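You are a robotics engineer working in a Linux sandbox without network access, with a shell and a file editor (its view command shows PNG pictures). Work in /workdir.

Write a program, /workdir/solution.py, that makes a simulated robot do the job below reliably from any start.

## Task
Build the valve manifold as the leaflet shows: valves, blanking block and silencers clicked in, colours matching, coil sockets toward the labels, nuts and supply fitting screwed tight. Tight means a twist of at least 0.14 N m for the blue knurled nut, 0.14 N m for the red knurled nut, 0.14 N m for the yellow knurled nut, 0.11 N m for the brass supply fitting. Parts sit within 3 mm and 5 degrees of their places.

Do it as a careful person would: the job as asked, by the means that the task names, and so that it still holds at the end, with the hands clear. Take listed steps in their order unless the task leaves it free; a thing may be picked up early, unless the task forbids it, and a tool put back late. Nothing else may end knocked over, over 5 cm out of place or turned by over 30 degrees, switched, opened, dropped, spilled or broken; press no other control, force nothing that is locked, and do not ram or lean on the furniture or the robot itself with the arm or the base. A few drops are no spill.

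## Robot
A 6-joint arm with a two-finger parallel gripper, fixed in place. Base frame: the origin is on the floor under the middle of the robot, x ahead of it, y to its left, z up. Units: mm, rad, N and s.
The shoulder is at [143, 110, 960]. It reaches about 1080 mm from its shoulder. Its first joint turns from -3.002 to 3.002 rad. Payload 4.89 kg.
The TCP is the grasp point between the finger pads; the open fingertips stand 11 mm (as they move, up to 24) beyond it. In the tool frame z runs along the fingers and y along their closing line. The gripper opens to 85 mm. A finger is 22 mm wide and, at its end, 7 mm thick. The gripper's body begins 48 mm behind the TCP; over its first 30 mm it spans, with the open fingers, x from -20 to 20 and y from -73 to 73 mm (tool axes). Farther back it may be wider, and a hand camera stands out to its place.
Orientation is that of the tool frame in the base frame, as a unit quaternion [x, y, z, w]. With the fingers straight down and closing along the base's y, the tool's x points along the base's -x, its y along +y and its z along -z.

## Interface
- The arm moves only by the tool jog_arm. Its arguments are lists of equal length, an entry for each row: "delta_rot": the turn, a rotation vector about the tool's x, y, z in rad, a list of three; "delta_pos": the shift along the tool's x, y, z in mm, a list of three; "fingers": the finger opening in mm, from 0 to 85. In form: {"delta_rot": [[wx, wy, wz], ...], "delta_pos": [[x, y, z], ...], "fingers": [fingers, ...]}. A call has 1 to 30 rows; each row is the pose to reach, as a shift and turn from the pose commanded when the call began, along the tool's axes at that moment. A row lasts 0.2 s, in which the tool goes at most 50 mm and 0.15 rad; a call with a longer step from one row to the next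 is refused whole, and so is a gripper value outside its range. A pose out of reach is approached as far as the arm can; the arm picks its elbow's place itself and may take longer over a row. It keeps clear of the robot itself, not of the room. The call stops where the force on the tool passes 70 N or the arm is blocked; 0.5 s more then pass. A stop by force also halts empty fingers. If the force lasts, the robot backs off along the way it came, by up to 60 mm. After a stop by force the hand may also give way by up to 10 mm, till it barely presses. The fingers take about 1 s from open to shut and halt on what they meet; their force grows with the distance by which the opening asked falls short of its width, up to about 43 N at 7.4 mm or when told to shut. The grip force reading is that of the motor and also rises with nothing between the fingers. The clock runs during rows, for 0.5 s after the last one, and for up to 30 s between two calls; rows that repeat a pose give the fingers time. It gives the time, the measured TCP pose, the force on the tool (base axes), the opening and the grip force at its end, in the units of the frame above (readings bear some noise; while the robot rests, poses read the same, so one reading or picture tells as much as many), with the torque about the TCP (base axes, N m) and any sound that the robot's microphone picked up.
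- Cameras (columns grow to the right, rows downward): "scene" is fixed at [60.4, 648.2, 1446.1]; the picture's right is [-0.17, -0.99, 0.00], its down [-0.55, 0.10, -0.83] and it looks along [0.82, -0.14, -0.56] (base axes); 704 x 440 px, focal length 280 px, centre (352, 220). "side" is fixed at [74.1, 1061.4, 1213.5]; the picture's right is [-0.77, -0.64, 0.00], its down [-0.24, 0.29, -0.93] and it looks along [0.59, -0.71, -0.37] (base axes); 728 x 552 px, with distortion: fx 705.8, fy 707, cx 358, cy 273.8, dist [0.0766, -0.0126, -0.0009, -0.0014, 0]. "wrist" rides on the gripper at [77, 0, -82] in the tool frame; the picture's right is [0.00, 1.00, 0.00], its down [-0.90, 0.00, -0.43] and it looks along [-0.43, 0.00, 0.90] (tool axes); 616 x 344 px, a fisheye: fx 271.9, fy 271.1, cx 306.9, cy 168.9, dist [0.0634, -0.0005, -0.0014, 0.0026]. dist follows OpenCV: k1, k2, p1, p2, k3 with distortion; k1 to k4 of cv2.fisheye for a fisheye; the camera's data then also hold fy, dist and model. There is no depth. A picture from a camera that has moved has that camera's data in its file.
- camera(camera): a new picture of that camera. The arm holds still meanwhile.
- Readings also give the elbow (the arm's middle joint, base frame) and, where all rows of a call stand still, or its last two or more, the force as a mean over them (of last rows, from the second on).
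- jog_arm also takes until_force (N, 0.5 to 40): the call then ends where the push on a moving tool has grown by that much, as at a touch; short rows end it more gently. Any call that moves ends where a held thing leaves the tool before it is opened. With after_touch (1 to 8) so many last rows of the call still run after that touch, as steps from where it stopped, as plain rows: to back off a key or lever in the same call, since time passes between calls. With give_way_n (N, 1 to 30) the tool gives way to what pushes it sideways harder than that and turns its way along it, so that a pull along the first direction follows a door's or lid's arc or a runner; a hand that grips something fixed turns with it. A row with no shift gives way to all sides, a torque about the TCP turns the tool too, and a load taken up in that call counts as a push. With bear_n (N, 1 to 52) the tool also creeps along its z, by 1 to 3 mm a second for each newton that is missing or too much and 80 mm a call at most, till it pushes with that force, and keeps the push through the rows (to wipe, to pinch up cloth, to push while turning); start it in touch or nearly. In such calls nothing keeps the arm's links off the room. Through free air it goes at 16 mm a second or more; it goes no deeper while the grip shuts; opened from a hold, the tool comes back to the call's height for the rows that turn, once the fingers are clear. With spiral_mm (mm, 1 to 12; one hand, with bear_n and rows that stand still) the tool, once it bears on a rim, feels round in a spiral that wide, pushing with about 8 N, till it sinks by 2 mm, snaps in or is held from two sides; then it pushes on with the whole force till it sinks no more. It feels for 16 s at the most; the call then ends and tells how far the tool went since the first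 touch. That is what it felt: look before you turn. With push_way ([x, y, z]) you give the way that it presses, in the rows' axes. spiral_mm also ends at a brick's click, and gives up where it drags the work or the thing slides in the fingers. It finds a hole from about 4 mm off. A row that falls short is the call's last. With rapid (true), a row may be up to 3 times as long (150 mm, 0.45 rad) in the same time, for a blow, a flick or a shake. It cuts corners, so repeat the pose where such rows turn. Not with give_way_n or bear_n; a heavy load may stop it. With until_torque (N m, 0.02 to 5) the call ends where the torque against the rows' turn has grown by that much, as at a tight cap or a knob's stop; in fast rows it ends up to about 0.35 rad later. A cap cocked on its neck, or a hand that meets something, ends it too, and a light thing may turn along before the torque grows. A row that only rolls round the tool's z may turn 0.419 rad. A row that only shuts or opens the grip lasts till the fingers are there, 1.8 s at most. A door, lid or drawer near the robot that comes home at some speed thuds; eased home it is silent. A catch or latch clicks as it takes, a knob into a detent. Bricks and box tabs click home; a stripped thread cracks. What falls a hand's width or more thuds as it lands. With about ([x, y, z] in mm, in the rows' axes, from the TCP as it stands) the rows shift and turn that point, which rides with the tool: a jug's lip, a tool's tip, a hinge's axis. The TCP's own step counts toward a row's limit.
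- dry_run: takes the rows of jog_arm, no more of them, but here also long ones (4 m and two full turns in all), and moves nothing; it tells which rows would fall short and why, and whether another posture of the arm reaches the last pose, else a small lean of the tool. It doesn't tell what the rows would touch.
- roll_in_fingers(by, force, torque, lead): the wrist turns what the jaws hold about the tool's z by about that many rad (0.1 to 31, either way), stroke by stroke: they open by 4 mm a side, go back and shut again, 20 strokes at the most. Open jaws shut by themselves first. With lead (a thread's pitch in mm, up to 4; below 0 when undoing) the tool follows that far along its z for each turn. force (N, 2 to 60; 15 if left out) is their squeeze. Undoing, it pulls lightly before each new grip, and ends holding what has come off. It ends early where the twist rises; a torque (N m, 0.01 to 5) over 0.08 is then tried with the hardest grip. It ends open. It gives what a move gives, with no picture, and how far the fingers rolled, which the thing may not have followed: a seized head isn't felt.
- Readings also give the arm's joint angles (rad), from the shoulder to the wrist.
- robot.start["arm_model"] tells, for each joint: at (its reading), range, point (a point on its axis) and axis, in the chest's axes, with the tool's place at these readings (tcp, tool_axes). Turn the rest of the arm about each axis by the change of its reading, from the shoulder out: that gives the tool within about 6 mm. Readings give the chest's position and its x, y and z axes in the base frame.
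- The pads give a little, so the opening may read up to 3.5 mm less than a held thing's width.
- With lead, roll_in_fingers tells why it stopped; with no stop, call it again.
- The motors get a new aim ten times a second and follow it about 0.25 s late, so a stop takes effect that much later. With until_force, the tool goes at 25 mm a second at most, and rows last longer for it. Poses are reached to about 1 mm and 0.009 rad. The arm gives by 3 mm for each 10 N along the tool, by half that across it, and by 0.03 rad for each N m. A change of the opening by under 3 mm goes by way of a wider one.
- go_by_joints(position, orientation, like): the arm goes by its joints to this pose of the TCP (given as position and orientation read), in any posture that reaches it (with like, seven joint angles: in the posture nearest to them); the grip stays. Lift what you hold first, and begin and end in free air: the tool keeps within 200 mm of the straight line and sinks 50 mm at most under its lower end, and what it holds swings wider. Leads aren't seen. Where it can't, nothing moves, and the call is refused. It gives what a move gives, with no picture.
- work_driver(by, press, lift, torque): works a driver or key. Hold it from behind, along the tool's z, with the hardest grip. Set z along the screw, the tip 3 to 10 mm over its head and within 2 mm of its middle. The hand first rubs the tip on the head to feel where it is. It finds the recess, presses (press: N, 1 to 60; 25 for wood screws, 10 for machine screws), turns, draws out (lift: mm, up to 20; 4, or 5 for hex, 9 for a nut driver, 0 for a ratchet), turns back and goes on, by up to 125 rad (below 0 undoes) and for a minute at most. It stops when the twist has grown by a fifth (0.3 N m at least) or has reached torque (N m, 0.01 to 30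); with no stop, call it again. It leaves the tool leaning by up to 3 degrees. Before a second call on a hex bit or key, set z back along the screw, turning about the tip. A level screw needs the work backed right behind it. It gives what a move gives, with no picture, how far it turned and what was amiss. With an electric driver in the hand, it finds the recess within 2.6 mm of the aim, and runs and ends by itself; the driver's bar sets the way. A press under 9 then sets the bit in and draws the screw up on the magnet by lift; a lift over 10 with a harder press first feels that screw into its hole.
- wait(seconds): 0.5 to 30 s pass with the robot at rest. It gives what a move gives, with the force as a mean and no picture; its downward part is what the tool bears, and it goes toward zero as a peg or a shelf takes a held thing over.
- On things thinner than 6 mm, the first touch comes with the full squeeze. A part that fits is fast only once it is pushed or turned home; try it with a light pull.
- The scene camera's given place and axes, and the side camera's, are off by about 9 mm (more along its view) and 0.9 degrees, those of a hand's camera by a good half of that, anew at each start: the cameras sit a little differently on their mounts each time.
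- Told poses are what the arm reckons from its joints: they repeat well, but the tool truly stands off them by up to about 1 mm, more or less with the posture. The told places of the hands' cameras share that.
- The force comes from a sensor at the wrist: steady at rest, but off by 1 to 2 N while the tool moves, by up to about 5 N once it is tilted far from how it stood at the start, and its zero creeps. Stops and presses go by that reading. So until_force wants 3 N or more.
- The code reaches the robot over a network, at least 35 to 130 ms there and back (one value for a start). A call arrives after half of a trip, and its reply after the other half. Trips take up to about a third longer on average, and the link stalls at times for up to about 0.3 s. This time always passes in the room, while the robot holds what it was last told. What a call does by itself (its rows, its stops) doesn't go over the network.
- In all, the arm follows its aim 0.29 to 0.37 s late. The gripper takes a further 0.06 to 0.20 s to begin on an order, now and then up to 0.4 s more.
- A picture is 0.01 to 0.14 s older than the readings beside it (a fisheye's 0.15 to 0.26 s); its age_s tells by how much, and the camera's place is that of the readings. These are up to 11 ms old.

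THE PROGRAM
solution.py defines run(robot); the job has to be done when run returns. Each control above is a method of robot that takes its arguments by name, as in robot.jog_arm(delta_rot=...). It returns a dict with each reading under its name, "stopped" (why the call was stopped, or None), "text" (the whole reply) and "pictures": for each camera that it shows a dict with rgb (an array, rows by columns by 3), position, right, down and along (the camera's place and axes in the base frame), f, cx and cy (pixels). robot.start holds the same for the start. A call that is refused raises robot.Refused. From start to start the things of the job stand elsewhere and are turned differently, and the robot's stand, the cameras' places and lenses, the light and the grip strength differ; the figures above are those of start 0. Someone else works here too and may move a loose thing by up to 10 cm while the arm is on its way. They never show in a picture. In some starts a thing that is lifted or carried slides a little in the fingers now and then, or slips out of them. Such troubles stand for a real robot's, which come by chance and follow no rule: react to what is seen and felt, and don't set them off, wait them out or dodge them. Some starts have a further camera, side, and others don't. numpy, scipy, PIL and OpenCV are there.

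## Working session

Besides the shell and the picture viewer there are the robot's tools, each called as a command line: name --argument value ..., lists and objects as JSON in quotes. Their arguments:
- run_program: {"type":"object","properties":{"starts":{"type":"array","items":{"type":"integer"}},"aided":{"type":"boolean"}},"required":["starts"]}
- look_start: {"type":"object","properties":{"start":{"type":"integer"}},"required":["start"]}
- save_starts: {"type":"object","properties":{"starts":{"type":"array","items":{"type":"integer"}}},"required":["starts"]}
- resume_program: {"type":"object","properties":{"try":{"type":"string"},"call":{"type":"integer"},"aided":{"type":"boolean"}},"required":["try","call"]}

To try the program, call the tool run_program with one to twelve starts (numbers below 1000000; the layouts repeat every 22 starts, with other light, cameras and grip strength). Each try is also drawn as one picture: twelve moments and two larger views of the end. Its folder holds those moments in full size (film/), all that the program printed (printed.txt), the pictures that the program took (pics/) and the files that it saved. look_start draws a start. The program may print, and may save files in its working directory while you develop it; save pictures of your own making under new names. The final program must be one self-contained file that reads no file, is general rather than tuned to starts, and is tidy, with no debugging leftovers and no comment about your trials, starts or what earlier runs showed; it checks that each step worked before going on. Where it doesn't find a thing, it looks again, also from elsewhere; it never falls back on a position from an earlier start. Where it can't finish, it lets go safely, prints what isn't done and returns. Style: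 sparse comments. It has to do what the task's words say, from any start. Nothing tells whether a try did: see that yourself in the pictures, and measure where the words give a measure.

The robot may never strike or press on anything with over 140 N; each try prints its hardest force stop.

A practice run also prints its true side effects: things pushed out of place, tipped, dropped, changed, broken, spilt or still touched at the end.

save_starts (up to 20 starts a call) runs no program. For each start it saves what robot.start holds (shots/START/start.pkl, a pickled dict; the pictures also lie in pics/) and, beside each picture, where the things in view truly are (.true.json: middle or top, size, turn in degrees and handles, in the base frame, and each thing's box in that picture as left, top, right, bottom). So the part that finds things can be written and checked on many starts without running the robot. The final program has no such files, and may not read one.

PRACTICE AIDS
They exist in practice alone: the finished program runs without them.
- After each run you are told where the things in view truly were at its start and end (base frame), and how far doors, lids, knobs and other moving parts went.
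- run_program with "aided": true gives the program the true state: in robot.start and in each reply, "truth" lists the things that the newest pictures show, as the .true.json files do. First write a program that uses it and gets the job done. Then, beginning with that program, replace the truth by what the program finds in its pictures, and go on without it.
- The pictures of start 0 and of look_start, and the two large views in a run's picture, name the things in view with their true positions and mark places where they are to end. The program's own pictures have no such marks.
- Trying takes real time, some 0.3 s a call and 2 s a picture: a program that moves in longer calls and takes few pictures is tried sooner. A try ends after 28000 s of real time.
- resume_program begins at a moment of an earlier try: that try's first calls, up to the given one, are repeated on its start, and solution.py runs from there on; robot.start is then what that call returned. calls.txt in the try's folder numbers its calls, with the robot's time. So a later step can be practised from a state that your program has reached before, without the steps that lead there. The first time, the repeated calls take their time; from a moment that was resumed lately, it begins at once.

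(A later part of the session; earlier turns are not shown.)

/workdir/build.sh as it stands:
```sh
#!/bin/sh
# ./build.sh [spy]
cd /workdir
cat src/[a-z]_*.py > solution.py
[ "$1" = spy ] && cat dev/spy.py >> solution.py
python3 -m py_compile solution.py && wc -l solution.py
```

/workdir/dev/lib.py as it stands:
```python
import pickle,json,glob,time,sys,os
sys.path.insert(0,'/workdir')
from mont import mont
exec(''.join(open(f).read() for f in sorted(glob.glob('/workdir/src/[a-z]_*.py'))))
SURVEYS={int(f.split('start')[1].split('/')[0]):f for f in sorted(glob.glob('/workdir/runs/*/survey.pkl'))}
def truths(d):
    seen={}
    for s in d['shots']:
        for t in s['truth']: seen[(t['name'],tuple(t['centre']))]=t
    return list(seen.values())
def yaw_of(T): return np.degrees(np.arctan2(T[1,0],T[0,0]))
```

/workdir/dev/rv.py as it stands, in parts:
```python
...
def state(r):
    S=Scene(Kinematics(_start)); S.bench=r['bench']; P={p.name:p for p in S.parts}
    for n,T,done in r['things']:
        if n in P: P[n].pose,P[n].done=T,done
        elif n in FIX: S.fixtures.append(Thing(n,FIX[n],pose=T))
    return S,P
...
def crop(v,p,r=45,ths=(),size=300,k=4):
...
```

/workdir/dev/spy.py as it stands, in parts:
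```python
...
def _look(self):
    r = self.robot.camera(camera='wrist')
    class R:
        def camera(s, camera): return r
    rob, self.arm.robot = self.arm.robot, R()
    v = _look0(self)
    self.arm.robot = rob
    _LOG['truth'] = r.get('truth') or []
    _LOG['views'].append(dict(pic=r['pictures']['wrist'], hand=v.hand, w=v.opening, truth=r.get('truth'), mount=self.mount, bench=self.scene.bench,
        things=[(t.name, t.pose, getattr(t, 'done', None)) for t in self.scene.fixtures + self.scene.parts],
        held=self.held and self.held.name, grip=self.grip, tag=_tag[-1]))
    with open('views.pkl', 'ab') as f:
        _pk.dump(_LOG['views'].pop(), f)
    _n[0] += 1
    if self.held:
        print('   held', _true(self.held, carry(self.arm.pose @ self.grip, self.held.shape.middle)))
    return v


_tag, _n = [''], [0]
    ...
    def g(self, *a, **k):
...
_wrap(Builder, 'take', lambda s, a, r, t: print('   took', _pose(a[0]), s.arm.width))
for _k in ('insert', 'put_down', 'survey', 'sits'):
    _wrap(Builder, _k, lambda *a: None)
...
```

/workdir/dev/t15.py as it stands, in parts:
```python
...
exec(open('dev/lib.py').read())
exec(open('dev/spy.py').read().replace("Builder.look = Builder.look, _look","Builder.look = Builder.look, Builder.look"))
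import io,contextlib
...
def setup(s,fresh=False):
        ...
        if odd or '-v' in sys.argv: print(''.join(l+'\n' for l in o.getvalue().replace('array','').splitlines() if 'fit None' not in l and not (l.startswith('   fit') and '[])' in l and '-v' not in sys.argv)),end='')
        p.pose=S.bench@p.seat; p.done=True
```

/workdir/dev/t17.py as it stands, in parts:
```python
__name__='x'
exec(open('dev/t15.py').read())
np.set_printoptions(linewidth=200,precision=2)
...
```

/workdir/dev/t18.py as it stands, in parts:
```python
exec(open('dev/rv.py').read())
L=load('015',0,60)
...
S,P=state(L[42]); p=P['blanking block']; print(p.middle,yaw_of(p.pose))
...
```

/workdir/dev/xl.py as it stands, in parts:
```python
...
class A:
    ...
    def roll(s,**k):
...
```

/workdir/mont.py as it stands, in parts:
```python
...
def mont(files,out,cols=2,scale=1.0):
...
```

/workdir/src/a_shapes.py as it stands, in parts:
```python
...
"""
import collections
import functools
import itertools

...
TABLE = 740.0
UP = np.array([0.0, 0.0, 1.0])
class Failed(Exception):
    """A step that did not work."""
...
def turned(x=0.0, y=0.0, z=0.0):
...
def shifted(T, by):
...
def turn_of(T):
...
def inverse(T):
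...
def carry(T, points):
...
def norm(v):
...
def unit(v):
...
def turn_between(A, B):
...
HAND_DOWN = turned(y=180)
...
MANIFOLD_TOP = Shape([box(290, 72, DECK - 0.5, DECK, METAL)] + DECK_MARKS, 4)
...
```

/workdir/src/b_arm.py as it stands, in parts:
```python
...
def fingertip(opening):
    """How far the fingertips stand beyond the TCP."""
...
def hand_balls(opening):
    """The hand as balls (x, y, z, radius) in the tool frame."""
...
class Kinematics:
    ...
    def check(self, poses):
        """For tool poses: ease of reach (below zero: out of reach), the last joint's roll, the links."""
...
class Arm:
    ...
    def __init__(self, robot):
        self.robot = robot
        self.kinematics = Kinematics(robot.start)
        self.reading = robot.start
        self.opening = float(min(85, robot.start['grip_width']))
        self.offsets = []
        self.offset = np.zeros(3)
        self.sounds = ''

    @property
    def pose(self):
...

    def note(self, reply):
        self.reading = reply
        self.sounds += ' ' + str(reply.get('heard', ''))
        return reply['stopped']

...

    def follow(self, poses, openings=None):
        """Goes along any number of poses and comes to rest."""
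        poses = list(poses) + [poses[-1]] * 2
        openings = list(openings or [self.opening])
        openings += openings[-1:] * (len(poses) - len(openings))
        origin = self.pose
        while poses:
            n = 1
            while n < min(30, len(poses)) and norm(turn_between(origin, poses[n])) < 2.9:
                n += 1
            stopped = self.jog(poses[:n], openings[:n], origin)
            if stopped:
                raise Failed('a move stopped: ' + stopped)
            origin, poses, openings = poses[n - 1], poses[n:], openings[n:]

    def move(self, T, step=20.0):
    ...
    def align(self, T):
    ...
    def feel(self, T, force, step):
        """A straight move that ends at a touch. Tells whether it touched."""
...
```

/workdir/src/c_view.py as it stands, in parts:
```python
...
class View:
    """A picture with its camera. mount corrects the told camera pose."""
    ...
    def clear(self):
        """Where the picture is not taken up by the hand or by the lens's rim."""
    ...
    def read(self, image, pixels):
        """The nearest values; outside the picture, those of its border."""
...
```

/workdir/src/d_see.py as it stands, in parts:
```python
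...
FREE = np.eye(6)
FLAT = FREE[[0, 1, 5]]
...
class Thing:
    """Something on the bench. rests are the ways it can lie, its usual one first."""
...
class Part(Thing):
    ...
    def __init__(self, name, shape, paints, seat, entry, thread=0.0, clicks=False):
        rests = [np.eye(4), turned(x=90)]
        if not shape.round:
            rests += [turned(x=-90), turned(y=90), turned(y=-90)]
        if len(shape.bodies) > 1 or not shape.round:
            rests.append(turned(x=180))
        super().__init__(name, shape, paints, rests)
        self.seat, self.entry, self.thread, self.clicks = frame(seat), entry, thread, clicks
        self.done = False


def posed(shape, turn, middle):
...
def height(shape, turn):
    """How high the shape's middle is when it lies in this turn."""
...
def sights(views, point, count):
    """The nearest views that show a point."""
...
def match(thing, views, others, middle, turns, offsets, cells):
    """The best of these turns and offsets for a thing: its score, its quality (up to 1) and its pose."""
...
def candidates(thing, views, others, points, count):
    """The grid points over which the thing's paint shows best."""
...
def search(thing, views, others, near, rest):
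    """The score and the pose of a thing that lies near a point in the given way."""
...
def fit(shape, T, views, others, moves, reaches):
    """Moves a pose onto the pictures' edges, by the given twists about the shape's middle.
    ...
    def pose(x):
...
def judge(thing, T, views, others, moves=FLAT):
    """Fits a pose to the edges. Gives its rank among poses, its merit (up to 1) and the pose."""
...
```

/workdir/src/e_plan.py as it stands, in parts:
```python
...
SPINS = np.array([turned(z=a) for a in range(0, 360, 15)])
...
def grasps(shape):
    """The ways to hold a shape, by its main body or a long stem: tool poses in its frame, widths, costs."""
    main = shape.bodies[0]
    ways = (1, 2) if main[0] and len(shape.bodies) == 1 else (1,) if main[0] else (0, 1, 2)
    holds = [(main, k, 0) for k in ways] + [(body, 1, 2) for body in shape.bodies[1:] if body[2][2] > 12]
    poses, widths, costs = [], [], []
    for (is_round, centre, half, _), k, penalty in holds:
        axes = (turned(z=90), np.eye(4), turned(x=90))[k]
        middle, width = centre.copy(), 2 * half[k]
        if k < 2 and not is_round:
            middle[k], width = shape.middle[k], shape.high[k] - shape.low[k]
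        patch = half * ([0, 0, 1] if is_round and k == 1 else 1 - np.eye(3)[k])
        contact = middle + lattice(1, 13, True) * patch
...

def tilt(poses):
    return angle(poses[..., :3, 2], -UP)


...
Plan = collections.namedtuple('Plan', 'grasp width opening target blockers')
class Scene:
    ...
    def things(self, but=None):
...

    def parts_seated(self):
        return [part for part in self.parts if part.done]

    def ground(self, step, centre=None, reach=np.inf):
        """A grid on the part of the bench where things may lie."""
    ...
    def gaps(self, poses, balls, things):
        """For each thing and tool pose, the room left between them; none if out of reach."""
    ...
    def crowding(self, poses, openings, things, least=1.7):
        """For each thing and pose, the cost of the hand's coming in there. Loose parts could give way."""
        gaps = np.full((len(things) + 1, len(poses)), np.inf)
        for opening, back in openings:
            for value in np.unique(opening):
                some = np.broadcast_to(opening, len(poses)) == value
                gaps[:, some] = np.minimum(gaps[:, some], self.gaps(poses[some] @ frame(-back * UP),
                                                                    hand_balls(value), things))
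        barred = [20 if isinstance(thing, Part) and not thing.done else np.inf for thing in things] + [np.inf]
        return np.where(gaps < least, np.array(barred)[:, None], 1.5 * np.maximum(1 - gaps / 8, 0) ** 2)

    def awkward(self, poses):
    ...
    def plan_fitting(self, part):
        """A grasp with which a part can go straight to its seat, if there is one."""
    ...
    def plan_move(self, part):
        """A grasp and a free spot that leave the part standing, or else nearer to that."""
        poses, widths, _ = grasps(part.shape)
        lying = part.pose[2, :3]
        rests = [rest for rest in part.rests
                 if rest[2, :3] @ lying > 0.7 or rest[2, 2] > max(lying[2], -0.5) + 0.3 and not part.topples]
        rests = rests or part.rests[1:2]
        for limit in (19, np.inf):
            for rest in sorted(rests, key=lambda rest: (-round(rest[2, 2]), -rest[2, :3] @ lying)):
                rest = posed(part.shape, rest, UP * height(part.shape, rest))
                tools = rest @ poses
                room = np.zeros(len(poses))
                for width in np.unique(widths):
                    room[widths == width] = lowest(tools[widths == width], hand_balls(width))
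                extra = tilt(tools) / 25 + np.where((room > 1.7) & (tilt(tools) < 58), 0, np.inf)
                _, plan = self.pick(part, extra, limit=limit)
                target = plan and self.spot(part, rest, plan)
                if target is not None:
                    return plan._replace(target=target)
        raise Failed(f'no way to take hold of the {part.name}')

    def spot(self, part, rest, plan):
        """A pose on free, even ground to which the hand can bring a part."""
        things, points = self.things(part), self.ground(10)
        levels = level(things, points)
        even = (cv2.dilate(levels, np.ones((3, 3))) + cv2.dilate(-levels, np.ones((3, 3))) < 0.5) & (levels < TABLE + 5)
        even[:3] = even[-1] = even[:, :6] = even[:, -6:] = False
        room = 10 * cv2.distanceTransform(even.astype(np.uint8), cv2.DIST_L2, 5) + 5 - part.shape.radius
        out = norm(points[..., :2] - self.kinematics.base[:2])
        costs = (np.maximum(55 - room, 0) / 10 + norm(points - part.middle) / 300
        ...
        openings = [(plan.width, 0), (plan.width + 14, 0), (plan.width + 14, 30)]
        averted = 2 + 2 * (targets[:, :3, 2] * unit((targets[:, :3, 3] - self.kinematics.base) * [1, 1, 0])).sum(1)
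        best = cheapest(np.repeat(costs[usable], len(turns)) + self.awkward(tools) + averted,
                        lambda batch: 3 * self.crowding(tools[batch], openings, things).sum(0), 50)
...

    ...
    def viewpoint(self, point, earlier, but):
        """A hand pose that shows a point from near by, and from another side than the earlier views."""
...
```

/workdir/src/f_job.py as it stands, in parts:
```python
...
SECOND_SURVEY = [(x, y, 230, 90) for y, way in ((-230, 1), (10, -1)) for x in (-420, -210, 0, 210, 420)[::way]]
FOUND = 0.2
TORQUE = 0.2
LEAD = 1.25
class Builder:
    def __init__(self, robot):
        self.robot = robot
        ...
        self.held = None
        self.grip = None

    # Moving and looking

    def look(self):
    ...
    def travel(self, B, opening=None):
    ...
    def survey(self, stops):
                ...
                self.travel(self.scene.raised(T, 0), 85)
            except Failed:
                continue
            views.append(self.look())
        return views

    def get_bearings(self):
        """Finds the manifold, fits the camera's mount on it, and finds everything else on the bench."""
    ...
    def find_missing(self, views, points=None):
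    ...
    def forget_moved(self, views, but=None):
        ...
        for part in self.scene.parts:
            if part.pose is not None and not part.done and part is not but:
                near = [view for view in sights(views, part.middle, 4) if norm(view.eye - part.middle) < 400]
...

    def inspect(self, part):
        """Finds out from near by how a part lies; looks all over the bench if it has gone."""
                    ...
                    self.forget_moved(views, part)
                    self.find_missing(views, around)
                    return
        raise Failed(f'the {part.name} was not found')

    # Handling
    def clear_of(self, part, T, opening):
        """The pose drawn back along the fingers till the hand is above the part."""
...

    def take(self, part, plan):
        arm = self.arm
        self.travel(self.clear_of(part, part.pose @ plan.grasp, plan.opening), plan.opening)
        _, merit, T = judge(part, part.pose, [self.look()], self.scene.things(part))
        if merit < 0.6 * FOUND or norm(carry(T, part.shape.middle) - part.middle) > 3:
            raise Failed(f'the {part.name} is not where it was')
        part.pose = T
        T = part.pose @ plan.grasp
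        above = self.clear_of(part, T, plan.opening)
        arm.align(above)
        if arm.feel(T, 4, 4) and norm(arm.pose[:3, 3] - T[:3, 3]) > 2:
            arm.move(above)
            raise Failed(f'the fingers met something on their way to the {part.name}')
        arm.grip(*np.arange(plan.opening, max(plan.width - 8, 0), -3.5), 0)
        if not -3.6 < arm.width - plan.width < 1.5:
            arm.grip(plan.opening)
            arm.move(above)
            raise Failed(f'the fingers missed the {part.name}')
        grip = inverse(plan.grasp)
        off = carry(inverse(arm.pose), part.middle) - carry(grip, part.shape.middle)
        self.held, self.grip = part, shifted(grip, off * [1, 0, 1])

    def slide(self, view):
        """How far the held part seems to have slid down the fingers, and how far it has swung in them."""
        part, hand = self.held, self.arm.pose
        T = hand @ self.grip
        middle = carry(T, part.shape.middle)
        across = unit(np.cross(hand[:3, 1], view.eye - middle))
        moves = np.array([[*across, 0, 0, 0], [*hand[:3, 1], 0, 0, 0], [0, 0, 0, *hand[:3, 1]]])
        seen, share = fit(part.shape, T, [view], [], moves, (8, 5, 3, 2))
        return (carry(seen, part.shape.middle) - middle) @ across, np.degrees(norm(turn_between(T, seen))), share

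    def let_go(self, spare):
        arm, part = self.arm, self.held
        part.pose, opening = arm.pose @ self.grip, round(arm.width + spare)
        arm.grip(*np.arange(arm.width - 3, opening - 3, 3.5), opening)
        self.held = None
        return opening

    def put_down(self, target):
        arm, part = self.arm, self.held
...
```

```bash
cd /workdir && python3 - <<'EOF'
p='src/d_see.py'; s=open(p).read()
s=s.replace('''        self.done = False

''','''        self.topples = shape.round and len(shape.bodies) > 1
        self.placed = self.done = False

''')
open(p,'w').write(s)

p='src/e_plan.py'; s=open(p).read()
s=s.replace('''        rests = [rest for rest in part.rests
                 if rest[2, :3] @ lying > 0.7 or rest[2, 2] > max(lying[2], -0.5) + 0.3 and not part.topples]
        rests = rests or part.rests[1:2]
''','''        rests = [rest for rest in part.rests if rest[2, :3] @ lying > 0.7 or rest[2, 2] > lying[2]]
        if part.topples and lying[2] < 0.9:
            rests = [rest for rest in part.rests[1:] if rest[2, 2] > -0.5 or lying[2] < -0.9]
''')
s=s.replace("isinstance(thing, Part) and not thing.done","is_loose(thing)")
s=s.replace('''    def parts_seated(self):
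        return [part for part in self.parts if part.done]

''','')
s=s.replace('''def tilt(poses):''','''def is_loose(thing):
    return isinstance(thing, Part) and not thing.placed


def tilt(poses):''')
s=s.replace('''    def spot(self, part, rest, plan):''','''    def plan_turning(self, part, hand):
        """The tool's pose for screwing down a part that rests on its thread, with the least turn from hand."""
        _, centre, half, _ = part.shape.bodies[0]
        grasp = shifted(HAND_DOWN, UP * (part.thread + centre[2] - half[2] + 3.5 + fingertip(2 * half[0])))
        heading = turned(z=np.degrees(np.arctan2(-hand[0, 1], hand[1, 1])))
        tools = shifted(heading @ SPINS @ grasp, carry(self.bench, part.seat[:3, 3]))
        return tools[np.argmin(self.awkward(tools) + 2 * (np.arange(len(tools)) > 0))]

    def spot(self, part, rest, plan):''')
open(p,'w').write(s)

p='src/b_arm.py'; s=open(p).read()
old=s[s.index("    def note(self, reply):"):s.index("    def follow(self")]
new='''    def call(self, control, **arguments):
        """Uses one of the robot's controls. Returns why it stopped, if it did."""
        try:
            self.reading = getattr(self.robot, control)(**arguments)
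        except self.robot.Refused as refusal:
            raise Failed(f'{control} was refused: {refusal}') from refusal
        self.sounds += f' {self.reading.get("heard") or ""}'
        if self.holds and self.width < self.holds - 4.5:
            raise Failed('the part slipped out of the fingers')
        return self.reading['stopped']

    def jog(self, poses, openings=None, origin=None, **options):
        """One call along the poses."""
        origin = self.pose if origin is None else origin
        if openings is None:
            openings = [self.opening] * len(poses)
        self.opening = openings[-1]
        rows = [inverse(origin) @ T for T in poses]
        return self.call('jog_arm', delta_rot=[turn_between(origin, T).tolist() for T in poses],
                         delta_pos=[row[:3, 3].tolist() for row in rows],
                         fingers=[float(opening) for opening in openings], **options)

'''
s=s.replace(old,new)
s=s.replace("        self.sounds = ''\n","        self.sounds = ''\n        self.holds = 0\n")
open(p,'w').write(s)

p='src/f_job.py'; s=open(p).read()
s=s.replace("        self.grip = None\n","        self.grip = None\n        self.views = []\n")
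s=s.replace("part.pose is not None and not part.done and part is not but","part.pose is not None and not part.placed and part is not but")
s=s.replace('''            except Failed:
                continue
            views.append(self.look())
''','''                views.append(self.look())
            except Failed as trouble:
                print(f'A view was left out: {trouble}.')
''')
s=s.replace('''                    self.find_missing(views, around)
                    return
''','''                    self.find_missing(views, around)
                    self.views = views
                    return
''')
s=s[:s.index("    def take(self, part, plan):")]+'''    def take(self, part, plan):
        arm, others = self.arm, self.scene.things(part)
        self.travel(self.clear_of(part, part.pose @ plan.grasp, plan.opening), plan.opening)
        view = self.look()
        _, merit, T = judge(part, part.pose, [view], others)
        moved = norm(np.cross(carry(T, part.shape.middle) - part.middle, unit(view.eye - part.middle)))
        print('   hover %.2f %.1f' % (merit, moved))
        if merit < FOUND / 2 or moved > 2:
            raise Failed(f'the {part.name} is not where it was')
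        part.pose = judge(part, part.pose, self.views + [view], others)[2]
        T = part.pose @ plan.grasp
        above = self.clear_of(part, T, plan.opening)
        arm.align(above)
        if arm.feel(T, 4, 4) and norm(arm.pose[:3, 3] - T[:3, 3]) > 2:
            arm.move(above)
            raise Failed(f'the fingers met something on their way to the {part.name}')
        arm.grip(*np.arange(plan.opening, max(plan.width - 8, 0), -3.5), 0)
        if not -3.6 < arm.width - plan.width < 1.5:
            arm.grip(plan.opening)
            arm.move(above)
            raise Failed(f'the fingers missed the {part.name}')
        grip = inverse(plan.grasp)
        off = carry(inverse(arm.pose), part.middle) - carry(grip, part.shape.middle)
        self.held, self.grip, arm.holds = part, shifted(grip, off * [1, 0, 1]), arm.width

    def slide(self, view):
        """How far the held part seems to have slid down the fingers, and how far it has swung in them."""
        part, hand = self.held, self.arm.pose
        T = hand @ self.grip
        middle = carry(T, part.shape.middle)
        across = unit(np.cross(hand[:3, 1], view.eye - middle))
        moves = np.array([[*across, 0, 0, 0], [*hand[:3, 1], 0, 0, 0], [0, 0, 0, *hand[:3, 1]]])
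        seen, share = fit(part.shape, T, [view], [], moves, (8, 5, 3, 2))
        return np.array([(carry(seen, part.shape.middle) - middle) @ across, np.degrees(norm(turn_between(T, seen))), share])

    def let_go(self, spare):
        arm, part = self.arm, self.held
        part.pose, opening = arm.pose @ self.grip, min(round(arm.width + spare), 85)
        self.held, arm.holds = None, 0
        arm.grip(*np.arange(arm.width - 3, opening - 3, 3.5).clip(0), opening)

    def draw_back(self, part):
        self.arm.move(self.clear_of(part, self.arm.pose, round(self.arm.width)), 12)

    def put_down(self, target):
        arm, part = self.arm, self.held
        T = target @ inverse(self.grip)
        self.travel(shifted(T, 14 * UP))
        print('   slide', self.slide(self.look()))
        if not arm.feel(shifted(T, 4 * UP), 4, 2):
            arm.feel(shifted(T, -8 * UP), 4, 0.7)
        self.let_go(14)
        self.draw_back(part)
        part.pose = target

    def move_aside(self, part, plan, depth=0):
        if plan.blockers:
            if depth > 1:
                raise Failed(f'the {part.name} is hemmed in')
            self.inspect(plan.blockers[0])
            return self.move_aside(plan.blockers[0], self.scene.plan_move(plan.blockers[0]), depth + 1)
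        self.take(part, plan)
        self.put_down(plan.target)

    def insert(self, part, seat):
        """Pushes the held part on to its guide, as far as it goes without turning."""
        arm, scene = self.arm, self.scene
        self.travel(shifted(seat @ inverse(self.grip), UP * (part.entry + 14)))
        view = self.look()
        print('   slide', self.slide(view))
        others = [Thing('held', part.shape, pose=arm.pose @ self.grip)] + [p for p in scene.parts if p.placed]
        deck, share = fit(MANIFOLD_TOP, scene.bench, [view], others, FLAT, (3, 2))
        off = carry(deck, part.seat[:3, 3]) - seat[:3, 3]
        print('   deck', off.round(2), round(share, 2))
        T = shifted(seat @ inverse(self.grip), UP * part.thread + off * (share > 0.4 and norm(off) < 2))

        def short():
            return arm.pose[2, 3] - T[2, 3]

        def press(force):
            arm.feel(shifted(arm.pose, -UP * (max(short(), 0) + 6 + force / 2)), force, 1.3)
            print('   press', force, (arm.pose[:3, 3] - T[:3, 3]).round(1), arm.sounds.split(), bool(arm.reading['stopped']))

        arm.align(shifted(T, UP * (part.entry - part.thread + 4)))
        arm.sounds = ''
        press(5)
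        if short() > 1.5 and 'snap' not in arm.sounds:
            arm.jog([arm.pose] * 3, bear_n=10, spiral_mm=3, push_way=(-arm.pose[2, :3]).tolist())
            print('   spiral', (arm.pose[:3, 3] - T[:3, 3]).round(1), arm.sounds.split(), arm.reading['stopped'], arm.reading['ft_force'])
            press(6)
        if part.clicks and 'snap' not in arm.sounds:
            press(16)
        if part.clicks and 'snap' not in arm.sounds:
            if not arm.feel(shifted(arm.pose, 7 * UP), 4, 0.6) or short() > 2:
                raise Failed(f'the {part.name} did not click in')
        elif short() > (part.entry - part.thread) / 2 + 0.5:
            raise Failed(f'the {part.name} did not go in')

    def tighten(self, part):
        """Screws down a part that rests on its thread. Tells whether it got tight."""
        arm = self.arm
        T = self.scene.plan_turning(part, arm.pose)
        if norm(turn_between(arm.pose, T)) > 0.05 or norm(arm.pose[:3, 3] - T[:3, 3]) > 6:
            self.draw_back(part)
            self.travel(self.clear_of(part, T, 32), 32)
            arm.align(self.clear_of(part, T, 32))
        if arm.feel(T, 5, 3):
            return False
        for _ in range(5):
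            stopped = arm.call('roll_in_fingers', by=31, force=15, lead=LEAD, torque=TORQUE)
            arm.opening = arm.width
            print('   roll', arm.reading['fingers rolled'], stopped, arm.pose[:3, 3].round(1))
            if stopped:
                return 'torque asked for' in stopped
        return False

    def sits(self, part, views, up=0.0):
        """Whether the pictures show the part in its seat, or that far above it."""
        seat, others = shifted(self.scene.bench @ part.seat, up * UP), self.scene.things(part)
        T, share = fit(part.shape, seat, views, others, FREE[:3] if len(views) > 1 else FREE[2:3], (4, 3, 2))
        quality = match(part, views, others, carry(T, part.shape.middle), [turn_of(T)], np.zeros((1, 3)), 48)[1]
        print('   sits', part.name, up, np.array([share, quality]), (T[:3, 3] - seat[:3, 3]).round(1))
        return share > 0.3 and quality > -0.15 and norm(T[:3, 3] - seat[:3, 3]) < 2

    def bring(self, part):
        """Puts a part on its guide, or else moves something so that this can be done next."""
        self.inspect(part)
        plan = self.scene.plan_fitting(part)
        if plan is None or plan.blockers:
            self.move_aside(part, plan or self.scene.plan_move(part))
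        else:
            self.take(part, plan)
            self.insert(part, plan.target)
            self.let_go(10)
            part.placed = True

    def finish(self, part):
        """Tightens a placed part if it has a thread, and checks that it sits."""
        tight = not part.thread or self.tighten(part)
        self.draw_back(part)
        part.pose, views = self.scene.bench @ part.seat, [self.look()]
        while not (sits := self.sits(part, views)) and len(views) < 3:
            self.travel(self.scene.viewpoint(part.middle, views, part), 85)
            views.append(self.look())
        part.done = tight and sits
        if not part.done:
            part.placed = any(self.sits(part, views, up) for up in np.arange(0, part.thread, 2))
            raise Failed(f'the {part.name} is not home')

    def recover(self):
        """Frees the hand after a step that failed."""
        arm, part = self.arm, self.held
        if part is None:
            return
        part.pose = arm.pose @ self.grip
        if arm.width < arm.holds - 4.5:
            self.held, arm.holds = None, 0
            arm.call('wait', seconds=2)
            part.pose = shifted(part.pose, UP * (TABLE + 15 - part.middle[2]))
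            return
        rest = max(part.rests, key=lambda rest: rest[2, :3] @ part.pose[2, :3])
        rest = posed(part.shape, rest, UP * height(part.shape, rest))
        target = self.scene.spot(part, rest, Plan(inverse(self.grip), round(arm.width), None, None, []))
        if target is None:
            raise Failed(f'no room to put the {part.name} down')
        self.put_down(target)

    def install(self, part):
        for _ in range(14):
            try:
                self.recover()
                if not part.placed:
                    self.bring(part)
                if part.placed:
                    self.finish(part)
                    return
            except Failed as trouble:
                print(f'Trying again: {trouble}.')
        raise Failed(f'gave up on the {part.name}')

    def check_all(self):
        views = self.survey(FINAL_SURVEY)
        for part in self.scene.parts:
            part.done = self.sits(part, views)

    def withdraw(self):
        """Sets down what the hand still holds, and lifts it clear."""
        arm = self.arm
        with contextlib.suppress(Failed):
            self.recover()
        with contextlib.suppress(Failed):
            if self.held:
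                arm.feel(shifted(arm.pose, UP * (TABLE - arm.pose[2, 3])), 4, 4)
                self.let_go(14)
        with contextlib.suppress(Failed):
            arm.move(shifted(arm.pose, UP * max(TABLE + 200 - arm.pose[2, 3], 0)))


def run(robot):
    builder = Builder(robot)
    try:
        builder.get_bearings()
        for part in builder.scene.parts:
            builder.install(part)
        builder.check_all()
    except Failed as trouble:
        print(f'Stopped: {trouble}.')
    builder.withdraw()
    undone = [part.name for part in builder.scene.parts if not part.done]
    print('Not done: ' + ', '.join(undone) + '.' if undone else 'The manifold is built.')
'''
s=s.replace("FOUND = 0.2\n","FINAL_SURVEY = [(-170, -70, 230, 50), (0, -100, 230, 90), (200, -50, 230, 140)]\nFOUND = 0.2\n")
open(p,'w').write(s)
p='src/a_shapes.py'; s=open(p).read()
s=s.replace("import collections\n","import collections\nimport contextlib\n"); open(p,'w').write(s)

p='dev/spy.py'; s=open(p).read()
s=s.replace("    _n[0] += 1\n","    _n[0] += 1\n    if _n[0] > 150: raise SystemExit('too many views')\n")
s=s.replace("for _k in ('insert', 'put_down', 'survey', 'sits'):","for _k in ('insert', 'put_down', 'survey', 'finish', 'check_all'):")
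s=s.replace("getattr(t, 'done', None)","getattr(t, 'placed', None)")
s+='''
_bad = [0]
_print = print


def print(*a):
    t = ' '.join(str(x) for x in a).replace('array', '')
    _print(t)
    if t.startswith('Trying again') and ('not found' in t or 'no way' in t or 'no clear' in t or 'no place' in t):
        _bad[0] += 1
        if _bad[0] > 0: raise SystemExit('dev abort')
'''
open(p,'w').write(s)
s=open('dev/rv.py').read().replace("P[n].pose,P[n].done=T,done","P[n].pose,P[n].placed=T,done"); open('dev/rv.py','w').write(s)
s=open('dev/t15.py').read().replace("p.done=True","p.placed=True"); open('dev/t15.py','w').write(s)
EOF
./build.sh spy; export OMP_NUM_THREADS=1 OPENBLAS_NUM_THREADS=1; python3 dev/t18.py | sed -n '3,8p'; (python3 dev/t15.py -f 6 10 11 13 > /tmp/a.txt 2>&1 & python3 dev/t15.py -f 15 16 18 19 > /tmp/b.txt 2>&1; wait); cat /tmp/a.txt /tmp/b.txt | cut -c1-150
```

```text
1616 solution.py
judge (0.11422094234626595, 0.45539487391094924) share 0.649582437646537 quality (0.15940197610061613, 0.4902758098769834)
[[596.32 544.81 740.  ]
 [528.31 560.79 740.  ]
 [532.35 448.8  740.  ]
 [756.33 516.86 740.  ]]
0.45679633708767975
== 6
missing [] cpu 21.3
Traceback (most recent call last):
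  File "/workdir/dev/t15.py", line 43, in <module>
    if odd or '-v' in sys.argv: print(''.join(l+'\n' for l in o.getvalue().replace('array','').splitlines() if 'fit None' not in l and not (l.startswi
                                ~~~~~^^^^^^^^^^^^^^^^^^^^^^^^^^^^^^^^^^^^^^^^^^^^^^^^^^^^^^^^^^^^^^^^^^^^^^^^^^^^^^^^^^^^^^^^^^^^^^^^^^^^^^^^^^^^^^^^^
TypeError: print() got an unexpected keyword argument 'end'
== 15
missing [] cpu 18.7
Traceback (most recent call last):
  File "/workdir/dev/t15.py", line 43, in <module>
    if odd or '-v' in sys.argv: print(''.join(l+'\n' for l in o.getvalue().replace('array','').splitlines() if 'fit None' not in l and not (l.startswi
                                ~~~~~^^^^^^^^^^^^^^^^^^^^^^^^^^^^^^^^^^^^^^^^^^^^^^^^^^^^^^^^^^^^^^^^^^^^^^^^^^^^^^^^^^^^^^^^^^^^^^^^^^^^^^^^^^^^^^^^^
TypeError: print() got an unexpected keyword argument 'end'
```

```bash
cd /workdir && sed -i 's/^def print(\*a):/def print(*a, **k):/; s/    _print(t)/    _print(t, **k)/' dev/spy.py && ./build.sh spy; export OMP_NUM_THREADS=1 OPENBLAS_NUM_THREADS=1; (python3 dev/t15.py -f 6 10 11 13 > /tmp/a.txt 2>&1 & python3 dev/t15.py -f 15 16 18 19 > /tmp/b.txt 2>&1; wait); cat /tmp/a.txt /tmp/b.txt | cut -c1-150
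```

```text
1616 solution.py
== 6
missing [] cpu 20.8
blue valve [875.9 546.8 772. ] yaw -165.8 tilt 0.0 TRUE-est [0.1 0.2 0. ] yaw -166.0 tilt 0
   move ('tilt 15', ([ 5., 13., 57.]), 9.6, 23.6, ([656., 310., 740.]), 'tilt 15', []) cpu 0.1
red valve [811.5 725.9 772. ] yaw -90.3 tilt 0.0 TRUE-est [-0.5  1.1  0. ] yaw -90.0 tilt 0
   move ('tilt 45', ([10.,  2., 52.]), 9.6, 23.6, ([656., 310., 740.]), 'tilt 45', []) cpu 0.1
yellow valve [878.9 462.9 772. ] yaw 151.2 tilt 0.0 TRUE-est [-0.9  0.1  0. ] yaw 151.0 tilt 0
   move ('tilt 15', ([ 0.,  6., 35.]), 24.0, 38.0, ([656., 310., 740.]), 'tilt 15', []) cpu 0.1
coil for the blue valve [734.2 143.9 757.7] yaw 98.6 tilt 12.8 TRUE-est [-1.2  0.1  0.3] yaw 99.0 tilt 11
   move ('tilt 13', ([-0., -0., 33.]), 24.0, 38.0, ([651., 290., 740.]), 'tilt 0', []) cpu 0.6
coil for the red valve [805.2 112.9 756.1] yaw -3.3 tilt 21.0 TRUE-est [-1.2  0.1  0.9] yaw -3.0 tilt 20
   move ('tilt 21', ([-0., -0., 33.]), 24.0, 38.0, ([651., 290., 740.]), 'tilt 0', []) cpu 0.1
== 10
missing [] cpu 19.1
blue valve [680.3 419.1 752. ] yaw 157.8 tilt 90.0 TRUE-est [-36.3  14.9   0. ] yaw 157.0 tilt 90
   move ('tilt 0', ([13.,  0., 13.]), 64.0, 78.0, ([618., -80., 752.]), 'tilt 0', []) cpu 1.7
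   move ('tilt 45', ([14.,  0., 27.]), 64.0, 78.0, ([586., -80., 740.]), 'tilt 45', []) cpu 0.1
yellow valve [668.7 774.2 772. ] yaw -34.9 tilt 0.0 TRUE-est [-0.7  0.8 -0. ] yaw -35.0 tilt 0
   move ('tilt 15', ([ -0., -12.,  33.]), 24.0, 38.0, ([606., 460., 740.]), 'tilt 15', []) cpu 0.1
== 11
missing [] cpu 18.8
red valve [ 599.  -592.9  752. ] yaw -62.0 tilt 90.0 TRUE-est [-0.  -1.1 -0. ] yaw -59.0 tilt 90
   move ('tilt 0', ([-13.,   0.,  13.]), 64.0, 78.0, ([ 310., -589.,  752.]), 'tilt 0', []) cpu 0.9
   move ('tilt 45', ([-14.,   0.,  27.]), 64.0, 78.0, ([ 294., -561.,  740.]), 'tilt 45', []) cpu 0.1
coil for the red valve [ 152.3 -923.9  754.1] yaw -127.9 tilt 0.0 TRUE-est [-0.3 -1.1 -0.1] yaw -128.0 tilt 0
   move ('tilt 15', ([-0., -5., 32.]), 24.0, 38.0, ([ 294., -566.,  740.]), 'tilt 15', []) cpu 0.1
coil for the yellow valve [ 191.1 -980.4  754.1] yaw -75.2 tilt 0.0 TRUE-est [-0.1 -0.6 -0.1] yaw -76.0 tilt 0
   move ('tilt 30', ([-10.,  -5.,  31.]), 40.0, 54.0, ([ 299., -561.,  740.]), 'tilt 30', []) cpu 0.1
red nut [ 319.  -668.   751.2] yaw -134.8 tilt 4.6 TRUE-est [-0.  -1.   0.8] yaw -83.0 tilt 0
   move ('tilt 5', ([-0., -6., 27.]), 22.0, 36.0, ([ 294., -561.,  740.]), 'tilt 0', []) cpu 0.9
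== 13
missing [] cpu 20.5
coil for the blue valve [759.4 219.2 756.6] yaw -118.0 tilt 17.0 TRUE-est [ 0.6 -1.2  0.4] yaw -118.0 tilt 17
   move ('tilt 17', ([-0., -0., 35.]), 24.0, 38.0, ([560., 221., 740.]), 'tilt 0', []) cpu 0.1
coil for the yellow valve [881.7 -44.6 754. ] yaw -114.0 tilt 0.0 TRUE-est [ 0.3 -1.4 -0. ] yaw -114.0 tilt 0
   move ('tilt 0', ([ 6., -5., 32.]), 40.0, 54.0, ([555., 156., 740.]), 'tilt 0', []) cpu 0.1
== 15
missing [] cpu 18.4
rear silencer [767.9 318.3 748. ] yaw 81.7 tilt 90.0 TRUE-est [-0.9 -1.3  0. ] yaw -105.0 tilt 91
   move ('tilt 0', ([ 0., 21., 29.]), 15.0, 29.0, ([566., 449., 748.]), 'tilt 0', []) cpu 0.1
== 16
missing [] cpu 19.4
red valve [912.8 229.9 775.5] yaw -28.1 tilt 7.3 TRUE-est [ 1.2  0.1 -0.5] yaw -28.0 tilt 9
   move ('tilt 9', ([ 8.,  0., 31.]), 64.0, 78.0, ([ 704., -229.,  740.]), 'tilt 15', []) cpu 1.2
coil for the blue valve [ 990.8 -199.3  754. ] yaw 116.3 tilt 0.0 TRUE-est [ 1.2  0.3 -0. ] yaw 116.0 tilt 0
   move ('tilt 15', ([ 0.,  5., 32.]), 24.0, 38.0, ([699., 111., 740.]), 'tilt 15', []) cpu 0.1
   move ('tilt 0', ([-0., -0., 33.]), 24.0, 38.0, ([699., 111., 740.]), 'tilt 0', []) cpu 0.1
   move ('tilt 0', ([-0., -0., 33.]), 24.0, 38.0, ([699., 111., 740.]), 'tilt 0', []) cpu 0.1
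   move ('tilt 0', ([-0., -0., 33.]), 24.0, 38.0, ([699., 111., 740.]), 'tilt 0', []) cpu 0.1
   move ('tilt 0', ([-0., -0., 33.]), 24.0, 38.0, ([699., 111., 740.]), 'tilt 0', []) cpu 0.1
== 18
missing [] cpu 20.7
supply fitting [ 729.8 -213.3  751. ] yaw 73.8 tilt 90.0 TRUE-est [ 0.2 -0.7  0. ] yaw 70.0 tilt 90
   move ('tilt 0', ([ 0., 21., 16.]), 22.0, 36.0, ([729.,  55., 751.]), 'tilt 0', []) cpu 0.1
red valve [1056.3  -77.6  772. ] yaw -119.2 tilt 0.0 TRUE-est [-0.3 -1.4  0. ] yaw -119.0 tilt 0
   move ('tilt 45', ([-5., -6., 57.]), 9.6, 23.6, ([717.,  47., 740.]), 'tilt 45', []) cpu 0.8
== 19
missing [] cpu 17.6
red valve [1021.7   -9.3  772. ] yaw -94.0 tilt 0.0 TRUE-est [-1.7  1.3  0. ] yaw -94.0 tilt 0
   move ('tilt 15', ([-0., -5., 33.]), 24.0, 38.0, ([ 683., -103.,  740.]), 'tilt 15', []) cpu 0.1
red nut [ 770.9 -292.3  750.5] yaw 46.8 tilt 56.9 TRUE-est [-0.9  1.3 -0.5] yaw 160.0 tilt 47
   move ('tilt 12', ([ 0., 19., 17.]), 22.0, 36.0, ([ 661., -132.,  751.]), 'tilt 45', []) cpu 1.7
```

```bash
cd /workdir && sed -i 's/\[(body, 1, 2) for body/[(body, 1, 4) for body/' src/e_plan.py && export OMP_NUM_THREADS=1 OPENBLAS_NUM_THREADS=1; cat > dev/t17.py <<'EOF'
__name__='x'
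exec(open('dev/t15.py').read())
np.set_printoptions(linewidth=200,precision=1)
B,S,d=setup(16)
for f in S.fixtures: print('  ',f.name,f.pose is not None and (carry(inverse(S.bench),f.pose[:3,3]),round(yaw_of(inverse(S.bench)@f.pose))))
for p in S.parts[:7]: p.pose=S.bench@p.seat; p.placed=True
p=S.parts[7]; seat=S.bench@p.seat
poses,widths,costs=grasps(p.shape); i=np.flatnonzero((tilt(poses)<1)&(widths<30)); i=i[np.argsort(costs[i])][:6]
th=S.things(p); g=S.gaps(seat@poses[i],hand_balls(24),th); e,roll,links=S.kinematics.check(seat@poses[i])
for j in range(len(i)): print(poses[i[j],:3,3],poses[i[j],:3,0],e[j].round(2),roll[j].round(2),[(t.name,x.round(1)) for t,x in zip(th+[Thing('room',None)],g[:,j]) if x<8])
print(carry(inverse(S.bench),links[0]))
p.pose=shifted(turned(z=20),[699,111,740]); print(S.plan_fitting(p))
EOF
python3 dev/t17.py
```

```text
   bench (([-0.,  0.,  0.]), 0)
   manifold (([-0.,  0.,  0.]), 0)
   cream tray (([294.8,   5.8,   0. ]), -172)
   black tray (([-278.4,  -46.1,    0. ]), -180)
   leaflet (([118.4, 135.7,   0. ]), 6)
   its prop (([118.4, 135.7,   0. ]), 6)
   white block (([ 240.4, -139.9,    0. ]), -180)
[-0.  -0.  32.8] [0. 1. 0.] 0.01 -2.99 [('blue valve', 5.4), ('red valve', 6.7)]
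[-0.  -0.  32.8] [-0. -1. -0.] 0.55 0.15 [('blue valve', 5.4), ('red valve', 6.7)]
[-0.  -0.  30.8] [0. 1. 0.] 0.01 -2.99 [('blue valve', 4.6), ('red valve', 4.9)]
[-0.  -0.  30.8] [-0. -1. -0.] 0.55 0.15 [('blue valve', 4.6), ('red valve', 4.9)]
[-0.  -0.  34.8] [-0. -1. -0.] 0.55 0.15 [('blue valve', 6.7)]
[-0.  -0.  34.8] [0. 1. 0.] 0.01 -2.99 [('blue valve', 6.7)]
[[ -72.    12.   336.8]
 [ -75.8   36.7  336.8]
 [ -64.4  -37.4  336.8]
 [ -56.8  -86.9  336.8]
 [   9.5  -76.7  336.8]
 [  75.7  -66.5  336.8]
 [  85.2 -128.   356.8]
 [  94.6 -189.4  376.8]
 [ 104.1 -250.9  396.8]
 [ 113.6 -312.4  416.8]
 [ 123.  -373.8  436.8]
 [ 132.5 -435.3  456.8]]
   fit ('tilt 0', ([-0., -0., 35.]), 24.0, 38.0, ([856., 257., 802.]), 'tilt 0', []) cpu 0.2
Plan(grasp=([[-0. , -1. ,  0. , -0. ],
       [-1. ,  0. ,  0. , -0. ],
       [-0. ,  0. , -1. , 34.8],
       [ 0. ,  0. ,  0. ,  1. ]]), width=24.0, opening=38.0, target=([[ -0. ,   1. ,   0. , 856.2],
       [ -1. ,  -0. ,   0. , 257.5],
       [  0. ,   0. ,   1. , 802. ],
       [  0. ,   0. ,   0. ,   1. ]]), blockers=[])
```

```bash
cd /workdir && python3 - <<'EOF'
p='src/e_plan.py'; s=open(p).read()
s=s.replace('''        averted = 2 + 2 * (targets[:, :3, 2] * unit((targets[:, :3, 3] - self.kinematics.base) * [1, 1, 0])).sum(1)
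''','''        # For the next grasp a lying part should point to the robot, a standing one face as in its seat.
        outward = unit((targets[:, :3, 3] - self.kinematics.base) * [1, 1, 0])
        averted = (2 + 2 * (targets[:, :3, 2] * outward).sum(1)
                   + 2 * np.maximum(-targets[:, :3, 0] @ self.bench[:3, 0], 0) * rest[2, 2] ** 2)
''')
open(p,'w').write(s)
EOF
export OMP_NUM_THREADS=1 OPENBLAS_NUM_THREADS=1; cat > dev/t19.py <<'EOF'
exec(open('dev/rv.py').read())
__name__='x'
exec(open('dev/t15.py').read())
out=[]
for s,name,at in ((10,'blue valve',[660,427,752]),(20,'supply fitting',[693,304,760]),(19,'red nut',[770,-291,750])):
    B,S,d=setup(s); p=[q for q in S.parts if q.name==name][0]; at=np.array(at,float)
    V=[View(x['pic'],B.mount,hand=x['hand']) for x in d['shots']]; oth=S.things(p)
    print(s,carry(inverse(S.bench),at)); near=sights(V,at,5)
    out+=[crop(v,at,60 if s==10 else 35,S.things(),260) for v in near]
    C=candidates(p,V,oth,S.ground(5),4); print(C)
    for c in C[:2]:
      for rest in p.rests:
        sc,T=search(p,sights(V,c,5),oth,c,rest); r,m,T=judge(p,T,sights(V,c,5),oth); print(rest[2,:3],'%.3f %.3f %.2f'%(sc,r,m),carry(T,p.shape.middle))
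mont(out,'v/a.png',5)
EOF
python3 dev/t19.py
```

```text
10 [-92.27 -86.06  12.  ]
[[ 656.06  414.73  740.  ]
 [1051.05  394.64  740.  ]
 [1051.07  469.64  740.  ]
 [1051.07  464.64  740.  ]]
[0. 0. 1.] 0.187 0.065 0.23 [663.28 425.42 772.  ]
[0. 1. 0.] 0.056 0.011 0.09 [665.06 427.23 772.05]
[-0. -1.  0.] 0.040 0.006 0.06 [661.59 431.06 772.  ]
[-1.  0.  0.] 0.209 0.095 0.32 [680.35 419.07 752.  ]
[1. 0. 0.] 0.209 0.096 0.33 [680.33 419.09 752.  ]
[ 0.  0. -1.] 0.059 0.011 0.07 [668.2  426.36 772.  ]
[0. 0. 1.] 0.000 0.000 0.00 [1017.96  396.92  968.82]
[0. 1. 0.] -0.003 0.000 0.00 [1004.25  377.91  955.1 ]
[-0. -1.  0.] 0.000 0.000 0.00 [1017.59  397.08  968.82]
[-1.  0.  0.] 0.000 0.000 0.00 [1025.07  409.62  969.24]
[1. 0. 0.] -0.000 0.000 0.00 [1032.33  361.87  947.95]
[ 0.  0. -1.] -0.001 0.000 0.00 [1004.09  382.11  948.54]
20 [-18.02  49.35  20.  ]
[[693.65 305.98 740.  ]
 [423.65 375.97 740.  ]
 [418.65 395.97 740.  ]
 [563.64 685.98 740.  ]]
[0. 0. 1.] -0.037 0.000 0.00 [692.   305.31 754.5 ]
[0. 1. 0.] -0.029 0.000 0.00 [677.86 294.29 751.  ]
[ 0.  0. -1.] -0.048 0.000 0.00 [676.81 295.98 754.55]
[0. 0. 1.] -0.011 0.000 0.00 [444.5  390.23 754.5 ]
[0. 1. 0.] -0.001 0.000 0.00 [439.88 392.37 751.  ]
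[ 0.  0. -1.] -0.004 0.000 0.00 [443.19 385.82 754.55]
19 [-53.76  54.19  10.  ]
[[ 771.45 -290.7   740.  ]
 [ 933.95 -460.54  740.  ]
 [ 884.41 -510.    740.  ]
 [ 887.95 -506.46  740.  ]]
[0. 0. 1.] 0.204 0.079 0.23 [ 770.35 -291.7   746.05]
[0. 1. 0.] 0.220 0.058 0.21 [ 767.86 -289.27  751.  ]
[0. 0. 1.] 0.000 0.000 0.00 [ 917.94 -478.54  936.58]
[0. 1. 0.] 0.000 0.000 0.00 [ 915.94 -478.54  941.53]
```

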